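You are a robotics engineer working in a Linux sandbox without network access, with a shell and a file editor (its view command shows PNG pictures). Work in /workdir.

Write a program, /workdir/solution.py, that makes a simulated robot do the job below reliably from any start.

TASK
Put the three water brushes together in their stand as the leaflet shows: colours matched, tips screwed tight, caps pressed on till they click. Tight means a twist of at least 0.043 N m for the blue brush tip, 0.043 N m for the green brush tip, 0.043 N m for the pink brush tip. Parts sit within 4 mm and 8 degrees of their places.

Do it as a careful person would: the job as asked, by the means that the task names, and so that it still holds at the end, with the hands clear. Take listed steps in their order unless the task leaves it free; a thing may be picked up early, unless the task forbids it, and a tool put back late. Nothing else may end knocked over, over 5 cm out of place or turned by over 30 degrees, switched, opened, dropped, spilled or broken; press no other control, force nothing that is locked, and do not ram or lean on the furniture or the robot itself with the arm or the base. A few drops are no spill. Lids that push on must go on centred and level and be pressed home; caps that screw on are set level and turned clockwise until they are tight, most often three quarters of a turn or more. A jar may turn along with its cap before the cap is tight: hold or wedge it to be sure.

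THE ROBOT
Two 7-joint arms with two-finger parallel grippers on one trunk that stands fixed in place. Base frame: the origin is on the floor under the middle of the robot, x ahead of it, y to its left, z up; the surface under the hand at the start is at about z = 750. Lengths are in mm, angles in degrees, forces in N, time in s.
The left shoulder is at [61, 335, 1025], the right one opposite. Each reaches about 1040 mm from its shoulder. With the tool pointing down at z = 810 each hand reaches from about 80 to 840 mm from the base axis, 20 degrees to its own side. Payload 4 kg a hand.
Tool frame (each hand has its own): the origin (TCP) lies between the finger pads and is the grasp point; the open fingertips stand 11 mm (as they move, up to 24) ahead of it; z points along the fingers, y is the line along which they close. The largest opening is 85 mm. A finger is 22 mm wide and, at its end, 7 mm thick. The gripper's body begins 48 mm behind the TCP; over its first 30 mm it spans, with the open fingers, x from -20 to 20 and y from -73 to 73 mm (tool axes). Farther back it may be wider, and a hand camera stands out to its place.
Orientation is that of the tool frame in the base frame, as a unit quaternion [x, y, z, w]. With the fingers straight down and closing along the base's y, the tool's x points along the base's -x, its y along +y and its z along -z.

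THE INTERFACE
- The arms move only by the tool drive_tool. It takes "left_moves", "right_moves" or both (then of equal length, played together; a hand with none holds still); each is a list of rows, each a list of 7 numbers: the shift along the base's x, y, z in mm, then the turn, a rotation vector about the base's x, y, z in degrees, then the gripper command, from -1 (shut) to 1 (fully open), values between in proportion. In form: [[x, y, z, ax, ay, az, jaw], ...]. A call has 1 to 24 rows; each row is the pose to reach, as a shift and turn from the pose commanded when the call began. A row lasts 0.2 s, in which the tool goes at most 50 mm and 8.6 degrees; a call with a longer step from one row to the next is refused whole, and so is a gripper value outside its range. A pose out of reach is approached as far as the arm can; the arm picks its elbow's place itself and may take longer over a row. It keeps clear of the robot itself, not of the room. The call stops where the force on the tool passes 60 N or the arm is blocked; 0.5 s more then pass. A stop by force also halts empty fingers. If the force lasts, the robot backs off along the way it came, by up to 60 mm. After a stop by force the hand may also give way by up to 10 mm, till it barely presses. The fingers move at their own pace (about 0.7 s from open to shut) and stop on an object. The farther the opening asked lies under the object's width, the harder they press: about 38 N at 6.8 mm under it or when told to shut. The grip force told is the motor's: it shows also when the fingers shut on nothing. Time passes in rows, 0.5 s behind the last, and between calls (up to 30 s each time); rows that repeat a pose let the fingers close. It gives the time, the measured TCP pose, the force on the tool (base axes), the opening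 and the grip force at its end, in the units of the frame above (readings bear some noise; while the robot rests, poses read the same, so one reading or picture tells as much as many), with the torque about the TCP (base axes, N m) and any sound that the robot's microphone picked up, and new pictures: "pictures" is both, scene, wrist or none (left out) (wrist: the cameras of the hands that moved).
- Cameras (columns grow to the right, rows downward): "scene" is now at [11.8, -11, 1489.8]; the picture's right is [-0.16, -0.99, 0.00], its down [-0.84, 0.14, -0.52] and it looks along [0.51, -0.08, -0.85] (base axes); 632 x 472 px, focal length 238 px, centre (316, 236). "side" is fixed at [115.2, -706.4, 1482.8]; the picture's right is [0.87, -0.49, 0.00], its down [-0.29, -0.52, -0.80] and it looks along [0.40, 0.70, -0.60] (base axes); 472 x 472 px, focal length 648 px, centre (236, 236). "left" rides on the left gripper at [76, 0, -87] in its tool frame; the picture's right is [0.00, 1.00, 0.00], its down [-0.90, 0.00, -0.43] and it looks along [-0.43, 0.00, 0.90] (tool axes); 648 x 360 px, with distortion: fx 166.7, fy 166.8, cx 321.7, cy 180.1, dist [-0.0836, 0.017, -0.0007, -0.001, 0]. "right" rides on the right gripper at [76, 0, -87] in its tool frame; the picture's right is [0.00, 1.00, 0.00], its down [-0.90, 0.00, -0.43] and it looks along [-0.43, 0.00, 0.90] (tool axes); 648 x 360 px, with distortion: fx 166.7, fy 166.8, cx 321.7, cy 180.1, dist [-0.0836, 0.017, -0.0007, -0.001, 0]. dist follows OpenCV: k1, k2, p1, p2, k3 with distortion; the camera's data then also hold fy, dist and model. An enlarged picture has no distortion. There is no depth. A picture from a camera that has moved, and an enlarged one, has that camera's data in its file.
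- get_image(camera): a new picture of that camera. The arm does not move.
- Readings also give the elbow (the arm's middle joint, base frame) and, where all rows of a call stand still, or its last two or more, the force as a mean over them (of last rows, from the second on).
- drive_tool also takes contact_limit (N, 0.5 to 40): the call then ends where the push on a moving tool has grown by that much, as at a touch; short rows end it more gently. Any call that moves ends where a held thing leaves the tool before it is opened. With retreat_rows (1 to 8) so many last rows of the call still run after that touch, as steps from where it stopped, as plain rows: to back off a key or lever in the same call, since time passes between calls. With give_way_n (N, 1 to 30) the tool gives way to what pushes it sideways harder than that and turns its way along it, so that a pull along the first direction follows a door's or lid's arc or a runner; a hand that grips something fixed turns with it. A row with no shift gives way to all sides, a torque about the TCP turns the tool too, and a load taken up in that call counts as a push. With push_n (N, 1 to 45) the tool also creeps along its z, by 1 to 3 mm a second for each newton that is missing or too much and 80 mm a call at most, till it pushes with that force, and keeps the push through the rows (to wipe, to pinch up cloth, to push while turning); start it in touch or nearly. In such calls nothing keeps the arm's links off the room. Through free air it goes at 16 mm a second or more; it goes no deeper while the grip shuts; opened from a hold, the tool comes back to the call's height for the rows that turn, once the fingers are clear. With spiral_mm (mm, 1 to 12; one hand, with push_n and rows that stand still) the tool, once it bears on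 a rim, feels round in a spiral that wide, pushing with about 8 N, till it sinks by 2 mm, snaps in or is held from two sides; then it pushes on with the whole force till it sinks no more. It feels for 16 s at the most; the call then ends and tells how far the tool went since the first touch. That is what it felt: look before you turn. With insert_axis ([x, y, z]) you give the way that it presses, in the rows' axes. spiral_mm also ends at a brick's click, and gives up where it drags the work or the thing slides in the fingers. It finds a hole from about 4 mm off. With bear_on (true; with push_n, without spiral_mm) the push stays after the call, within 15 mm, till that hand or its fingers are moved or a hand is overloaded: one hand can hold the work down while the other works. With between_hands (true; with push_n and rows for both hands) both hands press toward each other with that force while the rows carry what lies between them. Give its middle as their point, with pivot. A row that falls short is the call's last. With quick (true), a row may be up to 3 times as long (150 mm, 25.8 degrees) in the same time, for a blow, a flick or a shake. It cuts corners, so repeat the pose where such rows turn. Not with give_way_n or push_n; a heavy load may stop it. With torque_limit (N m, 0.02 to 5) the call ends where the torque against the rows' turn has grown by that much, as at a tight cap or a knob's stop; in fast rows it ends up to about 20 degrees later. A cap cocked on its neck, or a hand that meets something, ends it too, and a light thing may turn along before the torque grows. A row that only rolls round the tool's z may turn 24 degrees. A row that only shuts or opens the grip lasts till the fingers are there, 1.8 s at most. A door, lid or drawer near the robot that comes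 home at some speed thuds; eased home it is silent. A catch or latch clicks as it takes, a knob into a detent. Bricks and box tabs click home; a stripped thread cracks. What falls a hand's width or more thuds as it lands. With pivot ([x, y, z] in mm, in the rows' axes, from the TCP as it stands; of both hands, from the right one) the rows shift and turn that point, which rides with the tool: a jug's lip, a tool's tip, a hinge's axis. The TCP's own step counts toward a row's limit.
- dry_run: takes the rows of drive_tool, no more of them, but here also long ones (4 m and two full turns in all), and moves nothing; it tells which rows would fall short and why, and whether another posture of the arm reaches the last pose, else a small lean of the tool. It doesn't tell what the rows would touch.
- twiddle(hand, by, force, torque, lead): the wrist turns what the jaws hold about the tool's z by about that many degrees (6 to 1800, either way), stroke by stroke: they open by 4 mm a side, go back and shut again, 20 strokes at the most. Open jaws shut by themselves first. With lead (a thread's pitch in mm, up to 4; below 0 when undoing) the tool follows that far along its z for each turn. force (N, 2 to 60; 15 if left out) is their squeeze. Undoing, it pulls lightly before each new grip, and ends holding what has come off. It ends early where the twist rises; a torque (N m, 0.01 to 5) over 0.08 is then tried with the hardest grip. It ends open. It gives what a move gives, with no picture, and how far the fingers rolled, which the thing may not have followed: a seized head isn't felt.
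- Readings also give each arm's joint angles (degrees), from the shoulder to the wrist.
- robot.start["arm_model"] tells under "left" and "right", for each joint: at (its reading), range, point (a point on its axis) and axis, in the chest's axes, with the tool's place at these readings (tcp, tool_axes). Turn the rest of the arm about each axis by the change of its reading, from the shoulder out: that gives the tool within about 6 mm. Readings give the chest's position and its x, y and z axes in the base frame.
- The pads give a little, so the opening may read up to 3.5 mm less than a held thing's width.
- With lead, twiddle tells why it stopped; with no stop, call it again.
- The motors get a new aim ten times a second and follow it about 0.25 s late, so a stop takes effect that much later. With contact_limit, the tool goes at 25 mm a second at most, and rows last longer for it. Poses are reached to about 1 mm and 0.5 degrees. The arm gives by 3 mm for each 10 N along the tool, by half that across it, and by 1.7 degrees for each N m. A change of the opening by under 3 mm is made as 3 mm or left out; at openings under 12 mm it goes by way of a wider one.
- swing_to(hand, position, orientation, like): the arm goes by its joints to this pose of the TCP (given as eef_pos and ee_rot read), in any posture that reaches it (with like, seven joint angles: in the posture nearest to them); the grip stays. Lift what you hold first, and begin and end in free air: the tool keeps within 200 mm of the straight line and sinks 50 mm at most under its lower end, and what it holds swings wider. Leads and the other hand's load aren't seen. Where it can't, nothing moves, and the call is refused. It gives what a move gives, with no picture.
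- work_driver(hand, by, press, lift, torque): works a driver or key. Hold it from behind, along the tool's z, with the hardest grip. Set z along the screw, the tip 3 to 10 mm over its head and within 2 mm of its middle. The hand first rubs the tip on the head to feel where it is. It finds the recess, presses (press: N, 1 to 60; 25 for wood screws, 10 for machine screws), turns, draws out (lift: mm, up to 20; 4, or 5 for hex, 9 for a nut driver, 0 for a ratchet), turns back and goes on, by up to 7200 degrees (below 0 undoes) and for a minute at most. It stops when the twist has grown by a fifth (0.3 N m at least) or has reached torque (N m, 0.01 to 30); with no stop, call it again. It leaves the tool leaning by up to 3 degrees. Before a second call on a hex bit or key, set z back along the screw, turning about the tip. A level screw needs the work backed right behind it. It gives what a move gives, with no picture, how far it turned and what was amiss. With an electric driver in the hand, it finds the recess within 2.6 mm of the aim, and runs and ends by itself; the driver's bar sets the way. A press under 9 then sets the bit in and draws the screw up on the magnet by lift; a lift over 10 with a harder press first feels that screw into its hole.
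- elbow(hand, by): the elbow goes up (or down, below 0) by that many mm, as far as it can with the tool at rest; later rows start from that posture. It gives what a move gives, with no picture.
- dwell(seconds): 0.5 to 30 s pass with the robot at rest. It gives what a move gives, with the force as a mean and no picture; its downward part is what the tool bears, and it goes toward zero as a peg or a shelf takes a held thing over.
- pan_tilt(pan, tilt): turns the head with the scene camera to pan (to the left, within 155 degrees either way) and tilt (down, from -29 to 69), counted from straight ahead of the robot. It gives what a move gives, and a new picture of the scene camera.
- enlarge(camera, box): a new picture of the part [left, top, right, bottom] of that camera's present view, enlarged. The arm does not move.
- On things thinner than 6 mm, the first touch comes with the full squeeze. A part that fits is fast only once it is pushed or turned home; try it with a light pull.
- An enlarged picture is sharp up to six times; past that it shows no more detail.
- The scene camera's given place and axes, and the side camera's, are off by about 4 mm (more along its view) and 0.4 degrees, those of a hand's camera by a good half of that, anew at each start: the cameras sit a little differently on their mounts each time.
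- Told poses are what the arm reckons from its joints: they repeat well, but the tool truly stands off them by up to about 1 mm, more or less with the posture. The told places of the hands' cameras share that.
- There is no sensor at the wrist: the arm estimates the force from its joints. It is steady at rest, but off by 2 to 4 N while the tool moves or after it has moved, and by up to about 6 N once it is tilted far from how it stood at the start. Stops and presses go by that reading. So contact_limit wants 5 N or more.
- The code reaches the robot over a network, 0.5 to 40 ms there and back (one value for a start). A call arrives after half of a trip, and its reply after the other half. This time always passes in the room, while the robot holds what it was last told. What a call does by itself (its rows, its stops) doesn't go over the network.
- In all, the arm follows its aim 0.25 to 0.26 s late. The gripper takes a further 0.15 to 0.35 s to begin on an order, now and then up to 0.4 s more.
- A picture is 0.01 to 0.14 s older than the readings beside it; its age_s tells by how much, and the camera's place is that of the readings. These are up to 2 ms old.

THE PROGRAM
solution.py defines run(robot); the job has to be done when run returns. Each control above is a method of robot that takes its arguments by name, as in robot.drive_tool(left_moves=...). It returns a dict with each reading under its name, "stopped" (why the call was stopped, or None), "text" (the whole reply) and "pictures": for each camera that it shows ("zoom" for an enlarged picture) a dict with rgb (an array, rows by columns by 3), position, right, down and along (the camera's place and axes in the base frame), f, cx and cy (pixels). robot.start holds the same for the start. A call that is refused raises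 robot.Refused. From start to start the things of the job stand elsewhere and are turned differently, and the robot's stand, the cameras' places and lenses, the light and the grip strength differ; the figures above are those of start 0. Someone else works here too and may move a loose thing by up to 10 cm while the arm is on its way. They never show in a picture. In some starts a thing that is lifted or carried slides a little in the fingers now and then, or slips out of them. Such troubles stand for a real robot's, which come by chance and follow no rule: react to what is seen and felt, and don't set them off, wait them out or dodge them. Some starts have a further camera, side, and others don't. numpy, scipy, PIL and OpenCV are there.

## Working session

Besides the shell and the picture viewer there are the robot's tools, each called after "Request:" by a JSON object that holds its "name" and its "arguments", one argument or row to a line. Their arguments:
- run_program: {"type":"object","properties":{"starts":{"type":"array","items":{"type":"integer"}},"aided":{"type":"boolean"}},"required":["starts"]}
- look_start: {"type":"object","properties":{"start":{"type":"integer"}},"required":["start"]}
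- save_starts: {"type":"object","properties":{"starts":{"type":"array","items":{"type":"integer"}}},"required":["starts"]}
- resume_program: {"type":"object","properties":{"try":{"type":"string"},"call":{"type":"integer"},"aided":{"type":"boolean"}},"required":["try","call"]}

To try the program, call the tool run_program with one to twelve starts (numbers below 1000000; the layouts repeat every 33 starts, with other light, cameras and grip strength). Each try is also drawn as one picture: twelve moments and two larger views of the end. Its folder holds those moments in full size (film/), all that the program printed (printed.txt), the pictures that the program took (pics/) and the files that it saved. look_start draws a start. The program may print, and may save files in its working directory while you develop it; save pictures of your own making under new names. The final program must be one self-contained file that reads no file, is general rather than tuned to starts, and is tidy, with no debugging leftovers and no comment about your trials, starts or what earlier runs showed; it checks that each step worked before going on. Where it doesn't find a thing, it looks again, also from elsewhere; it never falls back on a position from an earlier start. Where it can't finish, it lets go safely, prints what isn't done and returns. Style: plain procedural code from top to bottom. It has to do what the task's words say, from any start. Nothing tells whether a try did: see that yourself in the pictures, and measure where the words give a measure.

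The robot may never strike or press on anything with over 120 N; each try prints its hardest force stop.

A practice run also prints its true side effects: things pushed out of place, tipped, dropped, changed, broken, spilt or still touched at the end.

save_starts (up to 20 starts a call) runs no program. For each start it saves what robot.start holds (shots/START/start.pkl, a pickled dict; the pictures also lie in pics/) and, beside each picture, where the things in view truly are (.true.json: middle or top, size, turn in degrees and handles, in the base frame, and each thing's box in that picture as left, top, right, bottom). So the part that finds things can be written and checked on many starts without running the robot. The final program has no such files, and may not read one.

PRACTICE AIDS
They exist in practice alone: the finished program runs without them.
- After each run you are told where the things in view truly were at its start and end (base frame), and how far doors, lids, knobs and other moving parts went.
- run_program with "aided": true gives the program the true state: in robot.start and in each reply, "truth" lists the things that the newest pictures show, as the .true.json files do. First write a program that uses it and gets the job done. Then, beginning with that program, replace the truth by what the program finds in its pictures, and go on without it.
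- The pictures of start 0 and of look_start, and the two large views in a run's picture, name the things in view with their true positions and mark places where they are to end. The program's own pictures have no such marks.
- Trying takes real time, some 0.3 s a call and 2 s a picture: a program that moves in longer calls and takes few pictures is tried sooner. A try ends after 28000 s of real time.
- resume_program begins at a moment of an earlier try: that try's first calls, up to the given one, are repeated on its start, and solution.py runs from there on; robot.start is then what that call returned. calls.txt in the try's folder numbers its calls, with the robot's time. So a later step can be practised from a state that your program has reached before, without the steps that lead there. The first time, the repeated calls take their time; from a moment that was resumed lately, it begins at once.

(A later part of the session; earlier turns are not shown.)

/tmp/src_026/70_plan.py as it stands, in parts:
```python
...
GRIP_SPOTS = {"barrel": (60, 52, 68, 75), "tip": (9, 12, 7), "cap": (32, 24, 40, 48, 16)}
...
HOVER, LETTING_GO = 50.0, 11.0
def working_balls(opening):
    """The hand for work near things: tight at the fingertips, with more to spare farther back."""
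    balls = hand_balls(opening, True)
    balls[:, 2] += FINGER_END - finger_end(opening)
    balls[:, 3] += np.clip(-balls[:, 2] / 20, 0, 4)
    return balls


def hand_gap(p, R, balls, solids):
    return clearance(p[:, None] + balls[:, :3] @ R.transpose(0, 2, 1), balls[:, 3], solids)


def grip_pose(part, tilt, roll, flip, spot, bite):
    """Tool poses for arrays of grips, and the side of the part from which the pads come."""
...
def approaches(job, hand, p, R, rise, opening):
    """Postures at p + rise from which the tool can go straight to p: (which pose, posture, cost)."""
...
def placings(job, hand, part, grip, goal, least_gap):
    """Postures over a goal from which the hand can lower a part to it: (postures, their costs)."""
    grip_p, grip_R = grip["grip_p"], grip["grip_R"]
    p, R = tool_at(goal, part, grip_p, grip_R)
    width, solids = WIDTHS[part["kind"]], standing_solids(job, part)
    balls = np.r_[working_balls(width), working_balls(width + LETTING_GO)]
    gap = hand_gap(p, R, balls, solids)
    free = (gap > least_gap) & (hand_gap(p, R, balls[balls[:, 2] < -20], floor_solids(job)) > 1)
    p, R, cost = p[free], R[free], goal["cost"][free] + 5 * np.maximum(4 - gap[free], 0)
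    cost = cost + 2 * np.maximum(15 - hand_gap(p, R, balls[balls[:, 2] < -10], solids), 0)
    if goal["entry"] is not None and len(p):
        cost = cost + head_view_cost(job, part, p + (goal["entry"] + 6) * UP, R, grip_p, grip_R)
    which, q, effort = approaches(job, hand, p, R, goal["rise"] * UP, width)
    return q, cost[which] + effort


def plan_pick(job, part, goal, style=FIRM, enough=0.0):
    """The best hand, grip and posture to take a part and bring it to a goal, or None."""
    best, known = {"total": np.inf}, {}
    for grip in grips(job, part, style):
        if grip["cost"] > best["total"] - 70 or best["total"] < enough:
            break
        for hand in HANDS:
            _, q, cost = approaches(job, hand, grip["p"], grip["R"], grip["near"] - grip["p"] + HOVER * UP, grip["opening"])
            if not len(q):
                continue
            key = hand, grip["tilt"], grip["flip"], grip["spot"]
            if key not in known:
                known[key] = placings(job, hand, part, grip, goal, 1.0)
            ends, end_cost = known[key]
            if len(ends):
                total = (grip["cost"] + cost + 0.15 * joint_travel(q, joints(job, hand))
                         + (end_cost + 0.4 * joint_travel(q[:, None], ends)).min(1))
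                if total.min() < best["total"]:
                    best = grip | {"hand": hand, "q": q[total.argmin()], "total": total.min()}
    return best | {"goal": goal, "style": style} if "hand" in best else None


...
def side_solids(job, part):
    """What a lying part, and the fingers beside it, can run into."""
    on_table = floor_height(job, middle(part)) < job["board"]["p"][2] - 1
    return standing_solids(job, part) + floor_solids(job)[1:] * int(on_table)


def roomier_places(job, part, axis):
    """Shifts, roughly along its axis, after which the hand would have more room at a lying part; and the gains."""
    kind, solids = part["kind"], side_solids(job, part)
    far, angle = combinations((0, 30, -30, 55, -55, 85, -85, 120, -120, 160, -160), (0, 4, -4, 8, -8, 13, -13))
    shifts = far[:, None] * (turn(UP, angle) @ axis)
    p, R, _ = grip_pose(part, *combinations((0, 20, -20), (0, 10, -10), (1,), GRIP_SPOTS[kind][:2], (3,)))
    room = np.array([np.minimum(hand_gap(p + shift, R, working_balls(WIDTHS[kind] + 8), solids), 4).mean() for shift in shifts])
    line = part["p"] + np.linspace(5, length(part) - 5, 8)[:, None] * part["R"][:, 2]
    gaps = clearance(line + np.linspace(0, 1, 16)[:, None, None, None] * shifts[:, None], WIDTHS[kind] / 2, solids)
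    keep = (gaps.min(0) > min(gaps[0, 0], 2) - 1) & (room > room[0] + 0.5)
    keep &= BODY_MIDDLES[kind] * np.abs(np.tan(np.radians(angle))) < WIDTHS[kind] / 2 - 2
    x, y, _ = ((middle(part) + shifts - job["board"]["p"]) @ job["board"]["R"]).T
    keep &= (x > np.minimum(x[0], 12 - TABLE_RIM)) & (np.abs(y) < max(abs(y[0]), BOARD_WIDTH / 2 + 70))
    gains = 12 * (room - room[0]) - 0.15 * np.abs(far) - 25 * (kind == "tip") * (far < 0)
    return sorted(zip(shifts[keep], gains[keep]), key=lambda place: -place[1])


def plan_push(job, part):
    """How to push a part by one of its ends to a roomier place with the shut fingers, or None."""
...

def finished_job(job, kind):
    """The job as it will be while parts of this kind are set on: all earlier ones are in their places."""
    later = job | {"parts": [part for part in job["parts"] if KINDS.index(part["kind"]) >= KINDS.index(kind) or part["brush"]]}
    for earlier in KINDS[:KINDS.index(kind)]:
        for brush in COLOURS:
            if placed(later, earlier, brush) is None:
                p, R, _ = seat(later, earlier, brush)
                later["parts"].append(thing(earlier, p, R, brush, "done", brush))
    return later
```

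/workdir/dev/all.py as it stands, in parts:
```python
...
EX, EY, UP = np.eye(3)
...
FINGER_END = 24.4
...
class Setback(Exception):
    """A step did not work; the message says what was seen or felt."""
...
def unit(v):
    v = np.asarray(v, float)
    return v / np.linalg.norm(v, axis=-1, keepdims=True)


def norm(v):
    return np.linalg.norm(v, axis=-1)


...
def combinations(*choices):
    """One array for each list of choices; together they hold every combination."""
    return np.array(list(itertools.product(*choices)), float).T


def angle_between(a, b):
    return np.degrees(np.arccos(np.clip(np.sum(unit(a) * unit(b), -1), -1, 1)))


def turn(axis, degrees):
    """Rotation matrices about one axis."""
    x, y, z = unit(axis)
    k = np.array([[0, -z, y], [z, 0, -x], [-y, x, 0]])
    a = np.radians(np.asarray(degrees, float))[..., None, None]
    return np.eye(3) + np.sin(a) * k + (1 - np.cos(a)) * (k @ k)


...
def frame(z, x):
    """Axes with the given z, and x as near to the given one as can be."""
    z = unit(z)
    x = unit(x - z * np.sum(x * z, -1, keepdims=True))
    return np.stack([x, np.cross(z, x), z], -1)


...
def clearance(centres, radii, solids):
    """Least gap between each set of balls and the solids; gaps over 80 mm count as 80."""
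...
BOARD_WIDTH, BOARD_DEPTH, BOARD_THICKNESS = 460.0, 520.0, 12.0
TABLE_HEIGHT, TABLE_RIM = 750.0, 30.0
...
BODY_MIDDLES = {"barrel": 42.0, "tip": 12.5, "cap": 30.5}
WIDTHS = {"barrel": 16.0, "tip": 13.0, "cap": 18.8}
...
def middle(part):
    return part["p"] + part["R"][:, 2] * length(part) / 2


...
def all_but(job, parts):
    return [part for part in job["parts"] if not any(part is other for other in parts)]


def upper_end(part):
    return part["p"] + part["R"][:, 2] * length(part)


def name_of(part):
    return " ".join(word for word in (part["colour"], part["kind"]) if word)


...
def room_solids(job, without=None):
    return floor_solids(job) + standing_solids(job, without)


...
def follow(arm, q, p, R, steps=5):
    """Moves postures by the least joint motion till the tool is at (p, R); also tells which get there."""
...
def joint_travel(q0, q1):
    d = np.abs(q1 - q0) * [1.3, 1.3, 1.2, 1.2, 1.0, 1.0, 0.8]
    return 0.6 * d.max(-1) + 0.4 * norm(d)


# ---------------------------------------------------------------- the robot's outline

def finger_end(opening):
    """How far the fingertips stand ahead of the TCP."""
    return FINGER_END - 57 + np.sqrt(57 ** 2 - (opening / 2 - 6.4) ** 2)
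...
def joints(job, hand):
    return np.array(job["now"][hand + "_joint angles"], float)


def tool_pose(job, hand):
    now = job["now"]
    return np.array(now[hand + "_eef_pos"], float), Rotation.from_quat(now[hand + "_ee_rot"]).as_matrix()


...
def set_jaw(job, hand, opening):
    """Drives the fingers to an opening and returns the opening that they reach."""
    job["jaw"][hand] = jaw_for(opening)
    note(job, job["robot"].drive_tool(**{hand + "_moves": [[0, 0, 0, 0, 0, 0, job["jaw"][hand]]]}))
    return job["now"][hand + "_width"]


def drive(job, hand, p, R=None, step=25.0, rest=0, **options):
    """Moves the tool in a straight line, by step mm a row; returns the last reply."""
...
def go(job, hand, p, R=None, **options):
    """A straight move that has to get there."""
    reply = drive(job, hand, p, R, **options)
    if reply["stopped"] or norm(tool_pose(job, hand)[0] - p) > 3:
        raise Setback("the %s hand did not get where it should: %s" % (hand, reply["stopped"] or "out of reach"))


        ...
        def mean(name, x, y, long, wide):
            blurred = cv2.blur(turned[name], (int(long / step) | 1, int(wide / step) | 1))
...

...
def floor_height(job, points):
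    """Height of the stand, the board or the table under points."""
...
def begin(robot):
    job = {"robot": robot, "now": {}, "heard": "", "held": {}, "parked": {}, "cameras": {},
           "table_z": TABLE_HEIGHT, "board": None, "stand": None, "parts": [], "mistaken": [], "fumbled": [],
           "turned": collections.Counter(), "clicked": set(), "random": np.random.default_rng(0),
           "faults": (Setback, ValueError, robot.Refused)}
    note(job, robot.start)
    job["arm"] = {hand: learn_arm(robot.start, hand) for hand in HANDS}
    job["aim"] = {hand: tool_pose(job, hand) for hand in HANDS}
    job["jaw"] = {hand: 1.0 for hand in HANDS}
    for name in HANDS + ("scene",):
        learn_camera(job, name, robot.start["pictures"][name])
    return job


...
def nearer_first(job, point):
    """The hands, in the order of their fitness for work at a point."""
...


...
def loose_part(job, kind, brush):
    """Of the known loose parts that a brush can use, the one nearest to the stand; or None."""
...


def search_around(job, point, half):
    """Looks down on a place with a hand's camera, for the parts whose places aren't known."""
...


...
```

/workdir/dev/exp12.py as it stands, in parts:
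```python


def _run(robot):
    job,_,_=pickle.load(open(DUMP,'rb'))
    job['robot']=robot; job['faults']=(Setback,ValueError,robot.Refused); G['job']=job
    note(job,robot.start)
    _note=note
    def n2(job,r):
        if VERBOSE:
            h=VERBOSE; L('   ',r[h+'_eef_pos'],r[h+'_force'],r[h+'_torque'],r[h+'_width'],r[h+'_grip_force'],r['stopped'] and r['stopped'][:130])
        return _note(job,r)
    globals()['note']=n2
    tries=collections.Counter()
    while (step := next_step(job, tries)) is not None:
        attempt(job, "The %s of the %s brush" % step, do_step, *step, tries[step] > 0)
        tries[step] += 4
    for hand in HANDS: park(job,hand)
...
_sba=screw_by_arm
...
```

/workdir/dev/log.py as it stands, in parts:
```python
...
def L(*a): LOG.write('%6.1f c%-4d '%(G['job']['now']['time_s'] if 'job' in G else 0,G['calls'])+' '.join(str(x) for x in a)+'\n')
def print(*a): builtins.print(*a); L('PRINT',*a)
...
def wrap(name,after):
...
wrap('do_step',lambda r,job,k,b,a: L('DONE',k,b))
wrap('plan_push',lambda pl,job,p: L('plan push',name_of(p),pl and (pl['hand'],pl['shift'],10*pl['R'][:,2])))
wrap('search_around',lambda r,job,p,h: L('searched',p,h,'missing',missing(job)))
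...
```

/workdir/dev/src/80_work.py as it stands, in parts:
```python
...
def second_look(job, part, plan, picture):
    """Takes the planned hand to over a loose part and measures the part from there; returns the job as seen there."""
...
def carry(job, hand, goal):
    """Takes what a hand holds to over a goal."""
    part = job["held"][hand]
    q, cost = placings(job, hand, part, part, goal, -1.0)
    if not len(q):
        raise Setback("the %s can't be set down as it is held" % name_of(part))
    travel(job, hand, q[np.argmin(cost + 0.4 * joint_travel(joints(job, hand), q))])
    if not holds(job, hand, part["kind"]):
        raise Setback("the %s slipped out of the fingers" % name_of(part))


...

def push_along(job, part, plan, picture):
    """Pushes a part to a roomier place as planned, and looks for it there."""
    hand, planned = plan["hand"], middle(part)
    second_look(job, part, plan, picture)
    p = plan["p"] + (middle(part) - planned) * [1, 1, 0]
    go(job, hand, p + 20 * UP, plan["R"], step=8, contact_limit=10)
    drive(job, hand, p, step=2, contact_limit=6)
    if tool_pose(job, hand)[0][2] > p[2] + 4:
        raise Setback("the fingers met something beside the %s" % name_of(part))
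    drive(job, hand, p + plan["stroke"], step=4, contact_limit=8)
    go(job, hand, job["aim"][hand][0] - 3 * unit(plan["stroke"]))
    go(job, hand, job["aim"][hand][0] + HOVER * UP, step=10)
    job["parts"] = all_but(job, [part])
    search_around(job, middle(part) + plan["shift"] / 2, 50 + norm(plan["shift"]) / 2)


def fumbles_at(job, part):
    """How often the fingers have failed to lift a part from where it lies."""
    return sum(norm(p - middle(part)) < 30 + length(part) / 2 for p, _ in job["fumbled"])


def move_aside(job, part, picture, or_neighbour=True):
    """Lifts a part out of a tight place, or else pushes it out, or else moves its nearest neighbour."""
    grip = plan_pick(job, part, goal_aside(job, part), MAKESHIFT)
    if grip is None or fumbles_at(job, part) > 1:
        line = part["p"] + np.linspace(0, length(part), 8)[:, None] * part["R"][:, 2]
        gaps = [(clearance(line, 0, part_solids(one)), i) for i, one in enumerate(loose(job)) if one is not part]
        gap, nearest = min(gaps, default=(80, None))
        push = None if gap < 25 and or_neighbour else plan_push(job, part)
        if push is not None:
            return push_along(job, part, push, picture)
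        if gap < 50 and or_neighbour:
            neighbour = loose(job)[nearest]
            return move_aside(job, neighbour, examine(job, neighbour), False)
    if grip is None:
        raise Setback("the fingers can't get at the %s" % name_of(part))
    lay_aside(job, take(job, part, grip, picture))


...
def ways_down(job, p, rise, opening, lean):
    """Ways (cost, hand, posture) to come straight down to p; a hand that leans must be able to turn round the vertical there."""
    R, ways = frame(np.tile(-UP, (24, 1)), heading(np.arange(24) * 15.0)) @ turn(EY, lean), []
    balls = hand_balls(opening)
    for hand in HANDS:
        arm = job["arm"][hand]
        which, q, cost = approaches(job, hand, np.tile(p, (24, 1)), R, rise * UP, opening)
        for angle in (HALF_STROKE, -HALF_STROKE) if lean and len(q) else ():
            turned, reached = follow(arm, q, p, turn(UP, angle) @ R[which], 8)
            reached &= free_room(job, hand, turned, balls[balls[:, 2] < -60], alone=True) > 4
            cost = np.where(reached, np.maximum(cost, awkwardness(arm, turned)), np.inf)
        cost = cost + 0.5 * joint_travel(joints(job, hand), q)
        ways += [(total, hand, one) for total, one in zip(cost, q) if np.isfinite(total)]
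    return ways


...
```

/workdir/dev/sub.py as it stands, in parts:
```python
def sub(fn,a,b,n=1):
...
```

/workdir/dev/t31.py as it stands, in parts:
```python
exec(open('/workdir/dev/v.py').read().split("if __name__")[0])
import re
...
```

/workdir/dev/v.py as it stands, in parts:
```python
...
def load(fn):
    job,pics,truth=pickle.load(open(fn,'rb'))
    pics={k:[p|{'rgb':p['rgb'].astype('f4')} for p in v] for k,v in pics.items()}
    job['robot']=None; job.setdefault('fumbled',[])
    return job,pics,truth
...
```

```bash
cd /workdir; cat > /tmp/e.py <<'EOF'
exec(open('/workdir/dev/sub.py').read())
sub('20','''    return 0.6 * d.max(-1) + 0.4 * norm(d)
''','''    return 0.6 * d.max(-1) + 0.4 * norm(d)


def effort(q0, q1):
    """Cost of a swing; the arm may refuse one in which the wrist bends over to its other side."""
    return joint_travel(q0, q1) + 80 * (q0[..., 5] * q1[..., 5] < 0)
''')
sub('30','0.4 * joint_travel(joints(job, hand), q)','0.4 * effort(joints(job, hand), q)')
sub('70','0.4 * joint_travel(q[:, None], ends)','0.4 * effort(q[:, None], ends)')
sub('70','0.15 * joint_travel(q, joints(job, hand))','0.15 * effort(q, joints(job, hand))')
sub('80','0.4 * joint_travel(joints(job, hand), q)','0.4 * effort(joints(job, hand), q)')
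sub('80','0.5 * joint_travel(joints(job, hand), q)','0.5 * effort(joints(job, hand), q)')
sub('70','''    which, q, effort = approaches(job, hand, p, R, goal["rise"] * UP, width)
    return q, cost[which] + effort''','''    which, q, posture_cost = approaches(job, hand, p, R, goal["rise"] * UP, width)
    return q, cost[which] + posture_cost''')
s=open('/workdir/dev/src/70_plan.py').read()
a=s.index('def roomier_places'); b=s.index('def finished_job')
s=s[:a]+'''def roomier_places(job, part, shifts):
    """Those shifts that a lying part can make and that give the hand more room at it, each with its gain."""
    kind, solids, shifts = part["kind"], side_solids(job, part), np.r_[[0 * UP], shifts]
    p, R, _ = grip_pose(part, *combinations((0, 20, -20), (0, 10, -10), (1,), GRIP_SPOTS[kind][:2], (3,)))
    room = np.array([np.minimum(hand_gap(p + shift, R, working_balls(WIDTHS[kind] + 8), solids), 4).mean() for shift in shifts])
    line = part["p"] + np.linspace(5, 2 * BODY_MIDDLES[kind] - 5, 8)[:, None] * part["R"][:, 2]
    gaps = clearance(line + np.linspace(0, 1, 16)[:, None, None, None] * shifts[:, None], WIDTHS[kind] / 2, solids)
    keep = (gaps.min(0) > min(gaps[0, 0], 2) - 1) & (room > room[0] + 0.5)
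    x, y, _ = ((middle(part) + shifts - job["board"]["p"]) @ job["board"]["R"]).T
    keep &= (x > np.minimum(x[0], 12 - TABLE_RIM)) & (np.abs(y) < max(abs(y[0]), BOARD_WIDTH / 2 + 70))
    return list(zip(shifts[keep], 12 * (room - room[0])[keep]))


def rolls(job, part):
    """Ways to roll a round part sideways under the shut fingertips."""
    axis, radius = unit(part["R"][:, 2] * [1, 1, 0] + 1e-6), WIDTHS[part["kind"]] / 2
    side, balls, solids, ways = np.cross(UP, axis), working_balls(0.0), room_solids(job, part), []
    spots = {"barrel": (), "tip": (8,), "cap": (30, 16, 44)}[part["kind"]]
    for shift, gain in roomier_places(job, part, np.outer([15, -15, 11, -11, 7, -7, 4, -4], side)):
        for slant, lean, spin, spot in itertools.product((0, 15, 30, -15), (0, 15, -15, 30, -30), (0, 180), spots):
            out, sole = turn(np.cross(UP, shift), slant) @ UP, turn(np.cross(UP, shift), slant) @ unit(shift)
            R = turn(sole, lean) @ frame(-out, sole) @ turn(UP, spin)
            touch = part["p"] + spot * part["R"][:, 2] + radius * out
            p = touch + (7.5 - norm(shift)) * sole - R @ [0, -7 * np.sign(np.round(out @ R[:, 1], 3)), FINGER_END]
            stroke = shift + norm(shift) * sole
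            path = p + np.r_[[15 * out], np.linspace(0, 1, 5)[:, None] * stroke]
            gap = min(hand_gap(path, np.tile(R, (6, 1, 1)), balls, solids).min(), 2.4)
            if gap > 0:
                cost = 0.5 * abs(slant) + 0.5 * abs(lean) + abs(spot - spots[0]) - 12 * gap - gain - 40
                ways.append({"cost": cost, "p": p, "R": R, "out": out, "stroke": stroke, "shift": shift, "rolls": True})
    return ways


def pushes(job, part):
    """Ways to push a part along by one of its ends with the shut fingers."""
    kind, axis = part["kind"], unit(part["R"][:, 2] * [1, 1, 0] + 1e-6)
    side, balls, solids, ways = np.cross(UP, axis), working_balls(0.0), room_solids(job, part), []
    far, angle = combinations((30, -30, 55, -55, 85, -85, 120, -120, 160, -160), (0, 4, -4, 8, -8, 13, -13))
    steerable = BODY_MIDDLES[kind] * np.abs(np.tan(np.radians(angle))) < WIDTHS[kind] / 2 - 2
    places = [(shift, gain - 0.15 * norm(shift) - 25 * (kind == "tip" and shift @ axis < 0))
              for shift, gain in roomier_places(job, part, (far[:, None] * (turn(UP, angle) @ axis))[steerable])]
    tilt, roll, spin, lead = combinations((0, 15, -15, 30, -30), (0, 15, -15), (0, 90, 180, 270), range(-9, 10, 3))
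    R, wide = turn(axis, roll) @ turn(side, tilt) @ frame(-UP, axis) @ turn(UP, spin), np.where(spin % 180, 11, 7)
    spots = (balls[:, :3] - FINGER_END * UP) @ R.transpose(0, 2, 1)
    lows = spots[..., 2] - balls[:, 3]
    for shift, gain in sorted(places, key=lambda place: -place[1])[:12]:
        way, end = (axis, part["p"]) if shift @ axis > 0 else (-axis, upper_end(part))
        back = np.where(lows < lows.min(1, keepdims=True) + WIDTHS[kind], spots @ way + balls[:, 3], 0).max(1) + 5
        start = end - back[:, None] * way + lead[:, None] * side - FINGER_END * R[:, :, 2]
        start[:, 2] += floor_height(job, end + 3 * UP) + 2.5 - lows.min(1) - end[2]
        off_middle = np.abs(lead + BODY_MIDDLES[kind] * (shift @ side) / (shift @ way))
        left, gap = np.flatnonzero(np.abs(lead) < wide), np.full(len(R), 2.4)
        for step in [12 * UP, *np.linspace(0, 1, 9)[:, None] * (shift + 5 * way)]:
            gap[left] = np.minimum(gap[left], hand_gap(start[left] + step, R[left], balls, solids))
            left = left[gap[left] > 0.5]
        cost = (0.4 * np.abs(tilt) + 0.5 * np.abs(roll) + 2 * off_middle + 30 * (off_middle > wide - 2.5)
                - 2 * wide - 12 * gap - gain)
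        ways += [{"cost": cost[i], "p": start[i], "R": R[i], "out": UP, "stroke": shift + 5 * way, "shift": shift, "rolls": False}
                 for i in left[np.argsort(cost[left])[:60]]]
    return ways


def plan_shove(job, part):
    """How to roll or push a part to a roomier place, unlike what has been tried where it lies; or None."""
    tried = [(shift, R) for place, shift, R in job["shoved"] if norm(place - middle(part)) < 4]
    ways = rolls(job, part) + pushes(job, part)
    for way in ways:
        way["cost"] += sum((angle_between(shift, way["shift"]) < 20) * (30 + 40 * (angle_between(R[:, 2], way["R"][:, 2]) < 8))
                           for shift, R in tried)
    for way in sorted(ways, key=lambda way: way["cost"])[:400]:
        for hand in nearer_first(job, middle(part)):
            _, q, cost = approaches(job, hand, way["p"], way["R"], HOVER * UP, 30.0)
            reached = follow(job["arm"][hand], q, way["p"] + way["stroke"], way["R"], 8)[1] if len(q) else []
            if any(reached):
                return way | {"hand": hand, "q": q[reached][cost[reached].argmin()], "opening": 30.0}
    return None


'''+s[b:]
open('/workdir/dev/src/70_plan.py','w').write(s)
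s=open('/workdir/dev/src/80_work.py').read()
a=s.index('def push_along'); b=s.index('def fumbles_at')
s=s[:a]+'''def shove(job, part, plan, picture):
    """Rolls or pushes a part to a roomier place as planned, and looks for it there."""
    hand, planned = plan["hand"], middle(part)
    job["shoved"].append((planned, plan["shift"], plan["R"]))
    second_look(job, part, plan, picture)
    set_jaw(job, hand, 0.0)
    p = plan["p"] + (middle(part) - planned) * [1, 1, 0]
    go(job, hand, p + 20 * plan["out"], plan["R"], step=8, contact_limit=10)
    drive(job, hand, p - 3 * plan["rolls"] * plan["out"], step=2, contact_limit=6)
    if (tool_pose(job, hand)[0] - p) @ plan["out"] > 4 + 2 * plan["rolls"]:
        raise Setback("the fingers met something at the %s" % name_of(part))
    if plan["rolls"]:
        drive(job, hand, job["aim"][hand][0] + plan["stroke"], step=2.5, push_n=7, insert_axis=(-plan["out"]).tolist())
        job["aim"][hand] = tool_pose(job, hand)
        drive(job, hand, job["aim"][hand][0] + 12 * plan["out"], step=3)
    else:
        drive(job, hand, p + plan["stroke"], step=4, contact_limit=8)
        go(job, hand, job["aim"][hand][0] - 3 * unit(plan["stroke"]))
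    drive(job, hand, job["aim"][hand][0] + HOVER * UP, step=10)
    job["parts"] = all_but(job, [part])
    search_around(job, middle(part) + plan["shift"] / 2, 50 + norm(plan["shift"]) / 2)


'''+s[b:]
open('/workdir/dev/src/80_work.py','w').write(s)
sub('80','''        push = None if gap < 25 and or_neighbour else plan_push(job, part)
        if push is not None:
            return push_along(job, part, push, picture)
''','''        plan = None if gap < 25 and or_neighbour else plan_shove(job, part)
        if plan is not None:
            return shove(job, part, plan, picture)
''')
sub('80','or else pushes it out,','or else shoves it out,')
sub('60','''"fumbled": [],
           "turned"''','''"fumbled": [],
           "shoved": [], "turned"''')
sub('/workdir/dev/log.py',"""wrap('plan_push',lambda pl,job,p: L('plan push',name_of(p),pl and (pl['hand'],pl['shift'],10*pl['R'][:,2])))""","""wrap('plan_shove',lambda pl,job,p: L('plan shove',name_of(p),middle(p),pl and (pl['hand'],'roll' if pl['rolls'] else 'push',pl['shift'],10*pl['R'][:,2],10*pl['out'],int(pl['cost']))))""")
sub('/workdir/dev/v.py',"job.setdefault('fumbled',[])","job.setdefault('fumbled',[]); job.setdefault('shoved',[])")
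sub('/workdir/dev/exp12.py',"job['robot']=robot;","job.setdefault('shoved',[]); job['robot']=robot;")
EOF
python3 /tmp/e.py; cat > dev/t32.py <<'EOF'
exec(open('/workdir/dev/v.py').read().split("if __name__")[0])
for fn,k,c in [('031_start46/0252_examine','tip','blue'),('031_start46/0279_examine','tip','blue'),('026_start11/0296_examine','tip','green'),('026_start11/0278_examine','tip','green'),('026_start11/0037_examine','tip','blue')]:
    job,pics,truth=load('runs/'+fn+'.pkl'); part=loose_part(job,k,c); b=job['board']['R']
    print(fn,(middle(part)-job['board']['p'])@b,part['R'][:,2]@b)
    for n in range(4):
        t=time.time(); pl=plan_shove(job,part)
        if pl is None: print('  none'); break
        print('  ',pl['hand'],pl['rolls'],pl['shift']@b,pl['R'][:,2]@b,pl['out']@b,int(pl['cost']),round(time.time()-t,1))
        job['shoved'].append((middle(part),pl['shift'],pl['R']))
EOF
python3 dev/t32.py
```

```text
031_start46/0252_examine [284.99 241.73  -5.88] [-0.99  0.15  0.02]
   left True [ 2.21 14.84  0.  ] [-0.04 -0.26 -0.97] [0.04 0.26 0.97] -166 2.3
   left False [-117.18   25.88    0.  ] [ 0.22 -0.29 -0.93] [0. 0. 1.] -133 2.2
   left True [ 2.21 14.84  0.  ] [-0.29 -0.21 -0.93] [0.04 0.26 0.97] -129 2.2
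   left False [-117.18   25.88    0.  ] [-0.04 -0.26 -0.97] [0. 0. 1.] -102 2.2
031_start46/0279_examine [236.85 234.94  -6.12] [-0.95 -0.3   0.  ]
   left False [47.41 27.88 -0.  ] [ 0.  0. -1.] [0. 0. 1.] -158 8.5
   left True [-4.5  14.31  0.  ] [ 0.08 -0.25 -0.97] [-0.08  0.25  0.97] -152 9.6
   left False [47.41 27.88 -0.  ] [ 0.25  0.08 -0.97] [0. 0. 1.] -122 9.1
   left True [-4.5  14.31  0.  ] [-0.17 -0.32 -0.93] [-0.08  0.25  0.97] -115 8.9
026_start11/0296_examine [-15.47 212.41  -6.11] [-0.38 -0.92 -0.04]
   left False [ 8.91 54.27 -0.  ] [ 0.  0. -1.] [0. 0. 1.] -139 4.0
   left False [ 8.91 54.27 -0.  ] [-0.1  -0.24 -0.97] [0. 0. 1.] -103 4.1
   left False [ 8.91 54.27 -0.  ] [ 0.1   0.24 -0.97] [0. 0. 1.] -73 4.2
   left False [ 8.91 54.27 -0.  ] [ 0.24 -0.1  -0.97] [0. 0. 1.] -42 4.1
026_start11/0278_examine [-16.72 212.34  -9.6 ] [-0.3  -0.91 -0.3 ]
   right False [ 5.17 54.76 -0.  ] [ 0.  0. -1.] [0. 0. 1.] -126 4.2
   right False [ 5.17 54.76 -0.  ] [ 0.08  0.25 -0.97] [0. 0. 1.] -90 4.1
   right False [ 5.17 54.76 -0.  ] [-0.08 -0.25 -0.97] [0. 0. 1.] -60 4.2
   right False [ 5.17 54.76 -0.  ] [-0.25  0.08 -0.97] [0. 0. 1.] -28 4.3
026_start11/0037_examine [295.45  -2.71   7.53] [ 0.18 -0.98  0.05]
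   left False [-17.26 159.07  -0.  ] [ 0.05 -0.25 -0.97] [0. 0. 1.] -90 3.5
   left False [  -5.88 -119.86    0.  ] [ 0.05 -0.25 -0.97] [0. 0. 1.] -61 3.6
   left False [ -6.12 159.88  -0.  ] [ 0.09 -0.49 -0.87] [0. 0. 1.] -44 3.6
   left False [ -1.47 -29.96   0.  ] [ 0.  0. -1.] [0. 0. 1.] -27 3.7
```

```bash
cd /workdir && wc -l dev/src/*.py && cat dev/build.sh && cat dev/exp12.py && ls runs | tail -20
```

```text
   117 dev/src/10_head.py
   156 dev/src/15_things.py
   171 dev/src/20_arms.py
   183 dev/src/30_move.py
   322 dev/src/40_see.py
   198 dev/src/50_find.py
   238 dev/src/60_survey.py
   291 dev/src/70_plan.py
   379 dev/src/80_work.py
   128 dev/src/90_main.py
  2183 total
#!/bin/bash
# build.sh [extra files]: concatenates dev/src/*.py (+ extra) into solution.py
cd /workdir; cat dev/src/*.py "$@" > solution.py; python3 -m py_compile solution.py


def _run(robot):
    job,_,_=pickle.load(open(DUMP,'rb'))
    job.setdefault('shoved',[]); job['robot']=robot; job['faults']=(Setback,ValueError,robot.Refused); G['job']=job
    note(job,robot.start)
    _note=note
    def n2(job,r):
        if VERBOSE:
            h=VERBOSE; L('   ',r[h+'_eef_pos'],r[h+'_force'],r[h+'_torque'],r[h+'_width'],r[h+'_grip_force'],r['stopped'] and r['stopped'][:130])
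        return _note(job,r)
    globals()['note']=n2
    tries=collections.Counter()
    while (step := next_step(job, tries)) is not None:
        attempt(job, "The %s of the %s brush" % step, do_step, *step, tries[step] > 0)
        tries[step] += 4
    for hand in HANDS: park(job,hand)
wrap('thread_left',lambda r,job,h,b: (L('thread left',b,r),dump('thread',job,pictures=G['pics'][-2:])))
_sba=screw_by_arm
def screw_by_arm(job,hand,brush):
    p,R=job['aim'][hand]; withdraw(job,hand); q=job['aim'][hand][0]
    go(job,hand,q-140*unit(R[:,2]*[1,1,0])); thread_left(job,hand,brush); go(job,hand,q); go(job,hand,p,step=5)
    _sba(job,hand,brush)
DUMP='/workdir/runs/026_start11/0337_fail.pkl'; VERBOSE=None
026_start11
026_start13
026_start16
026_start17
026_start18
026_start19
027_start11
028_start11
029_start11
030_start11
031_start33
031_start34
031_start35
031_start36
031_start37
031_start38
031_start39
031_start40
031_start44
031_start46
```

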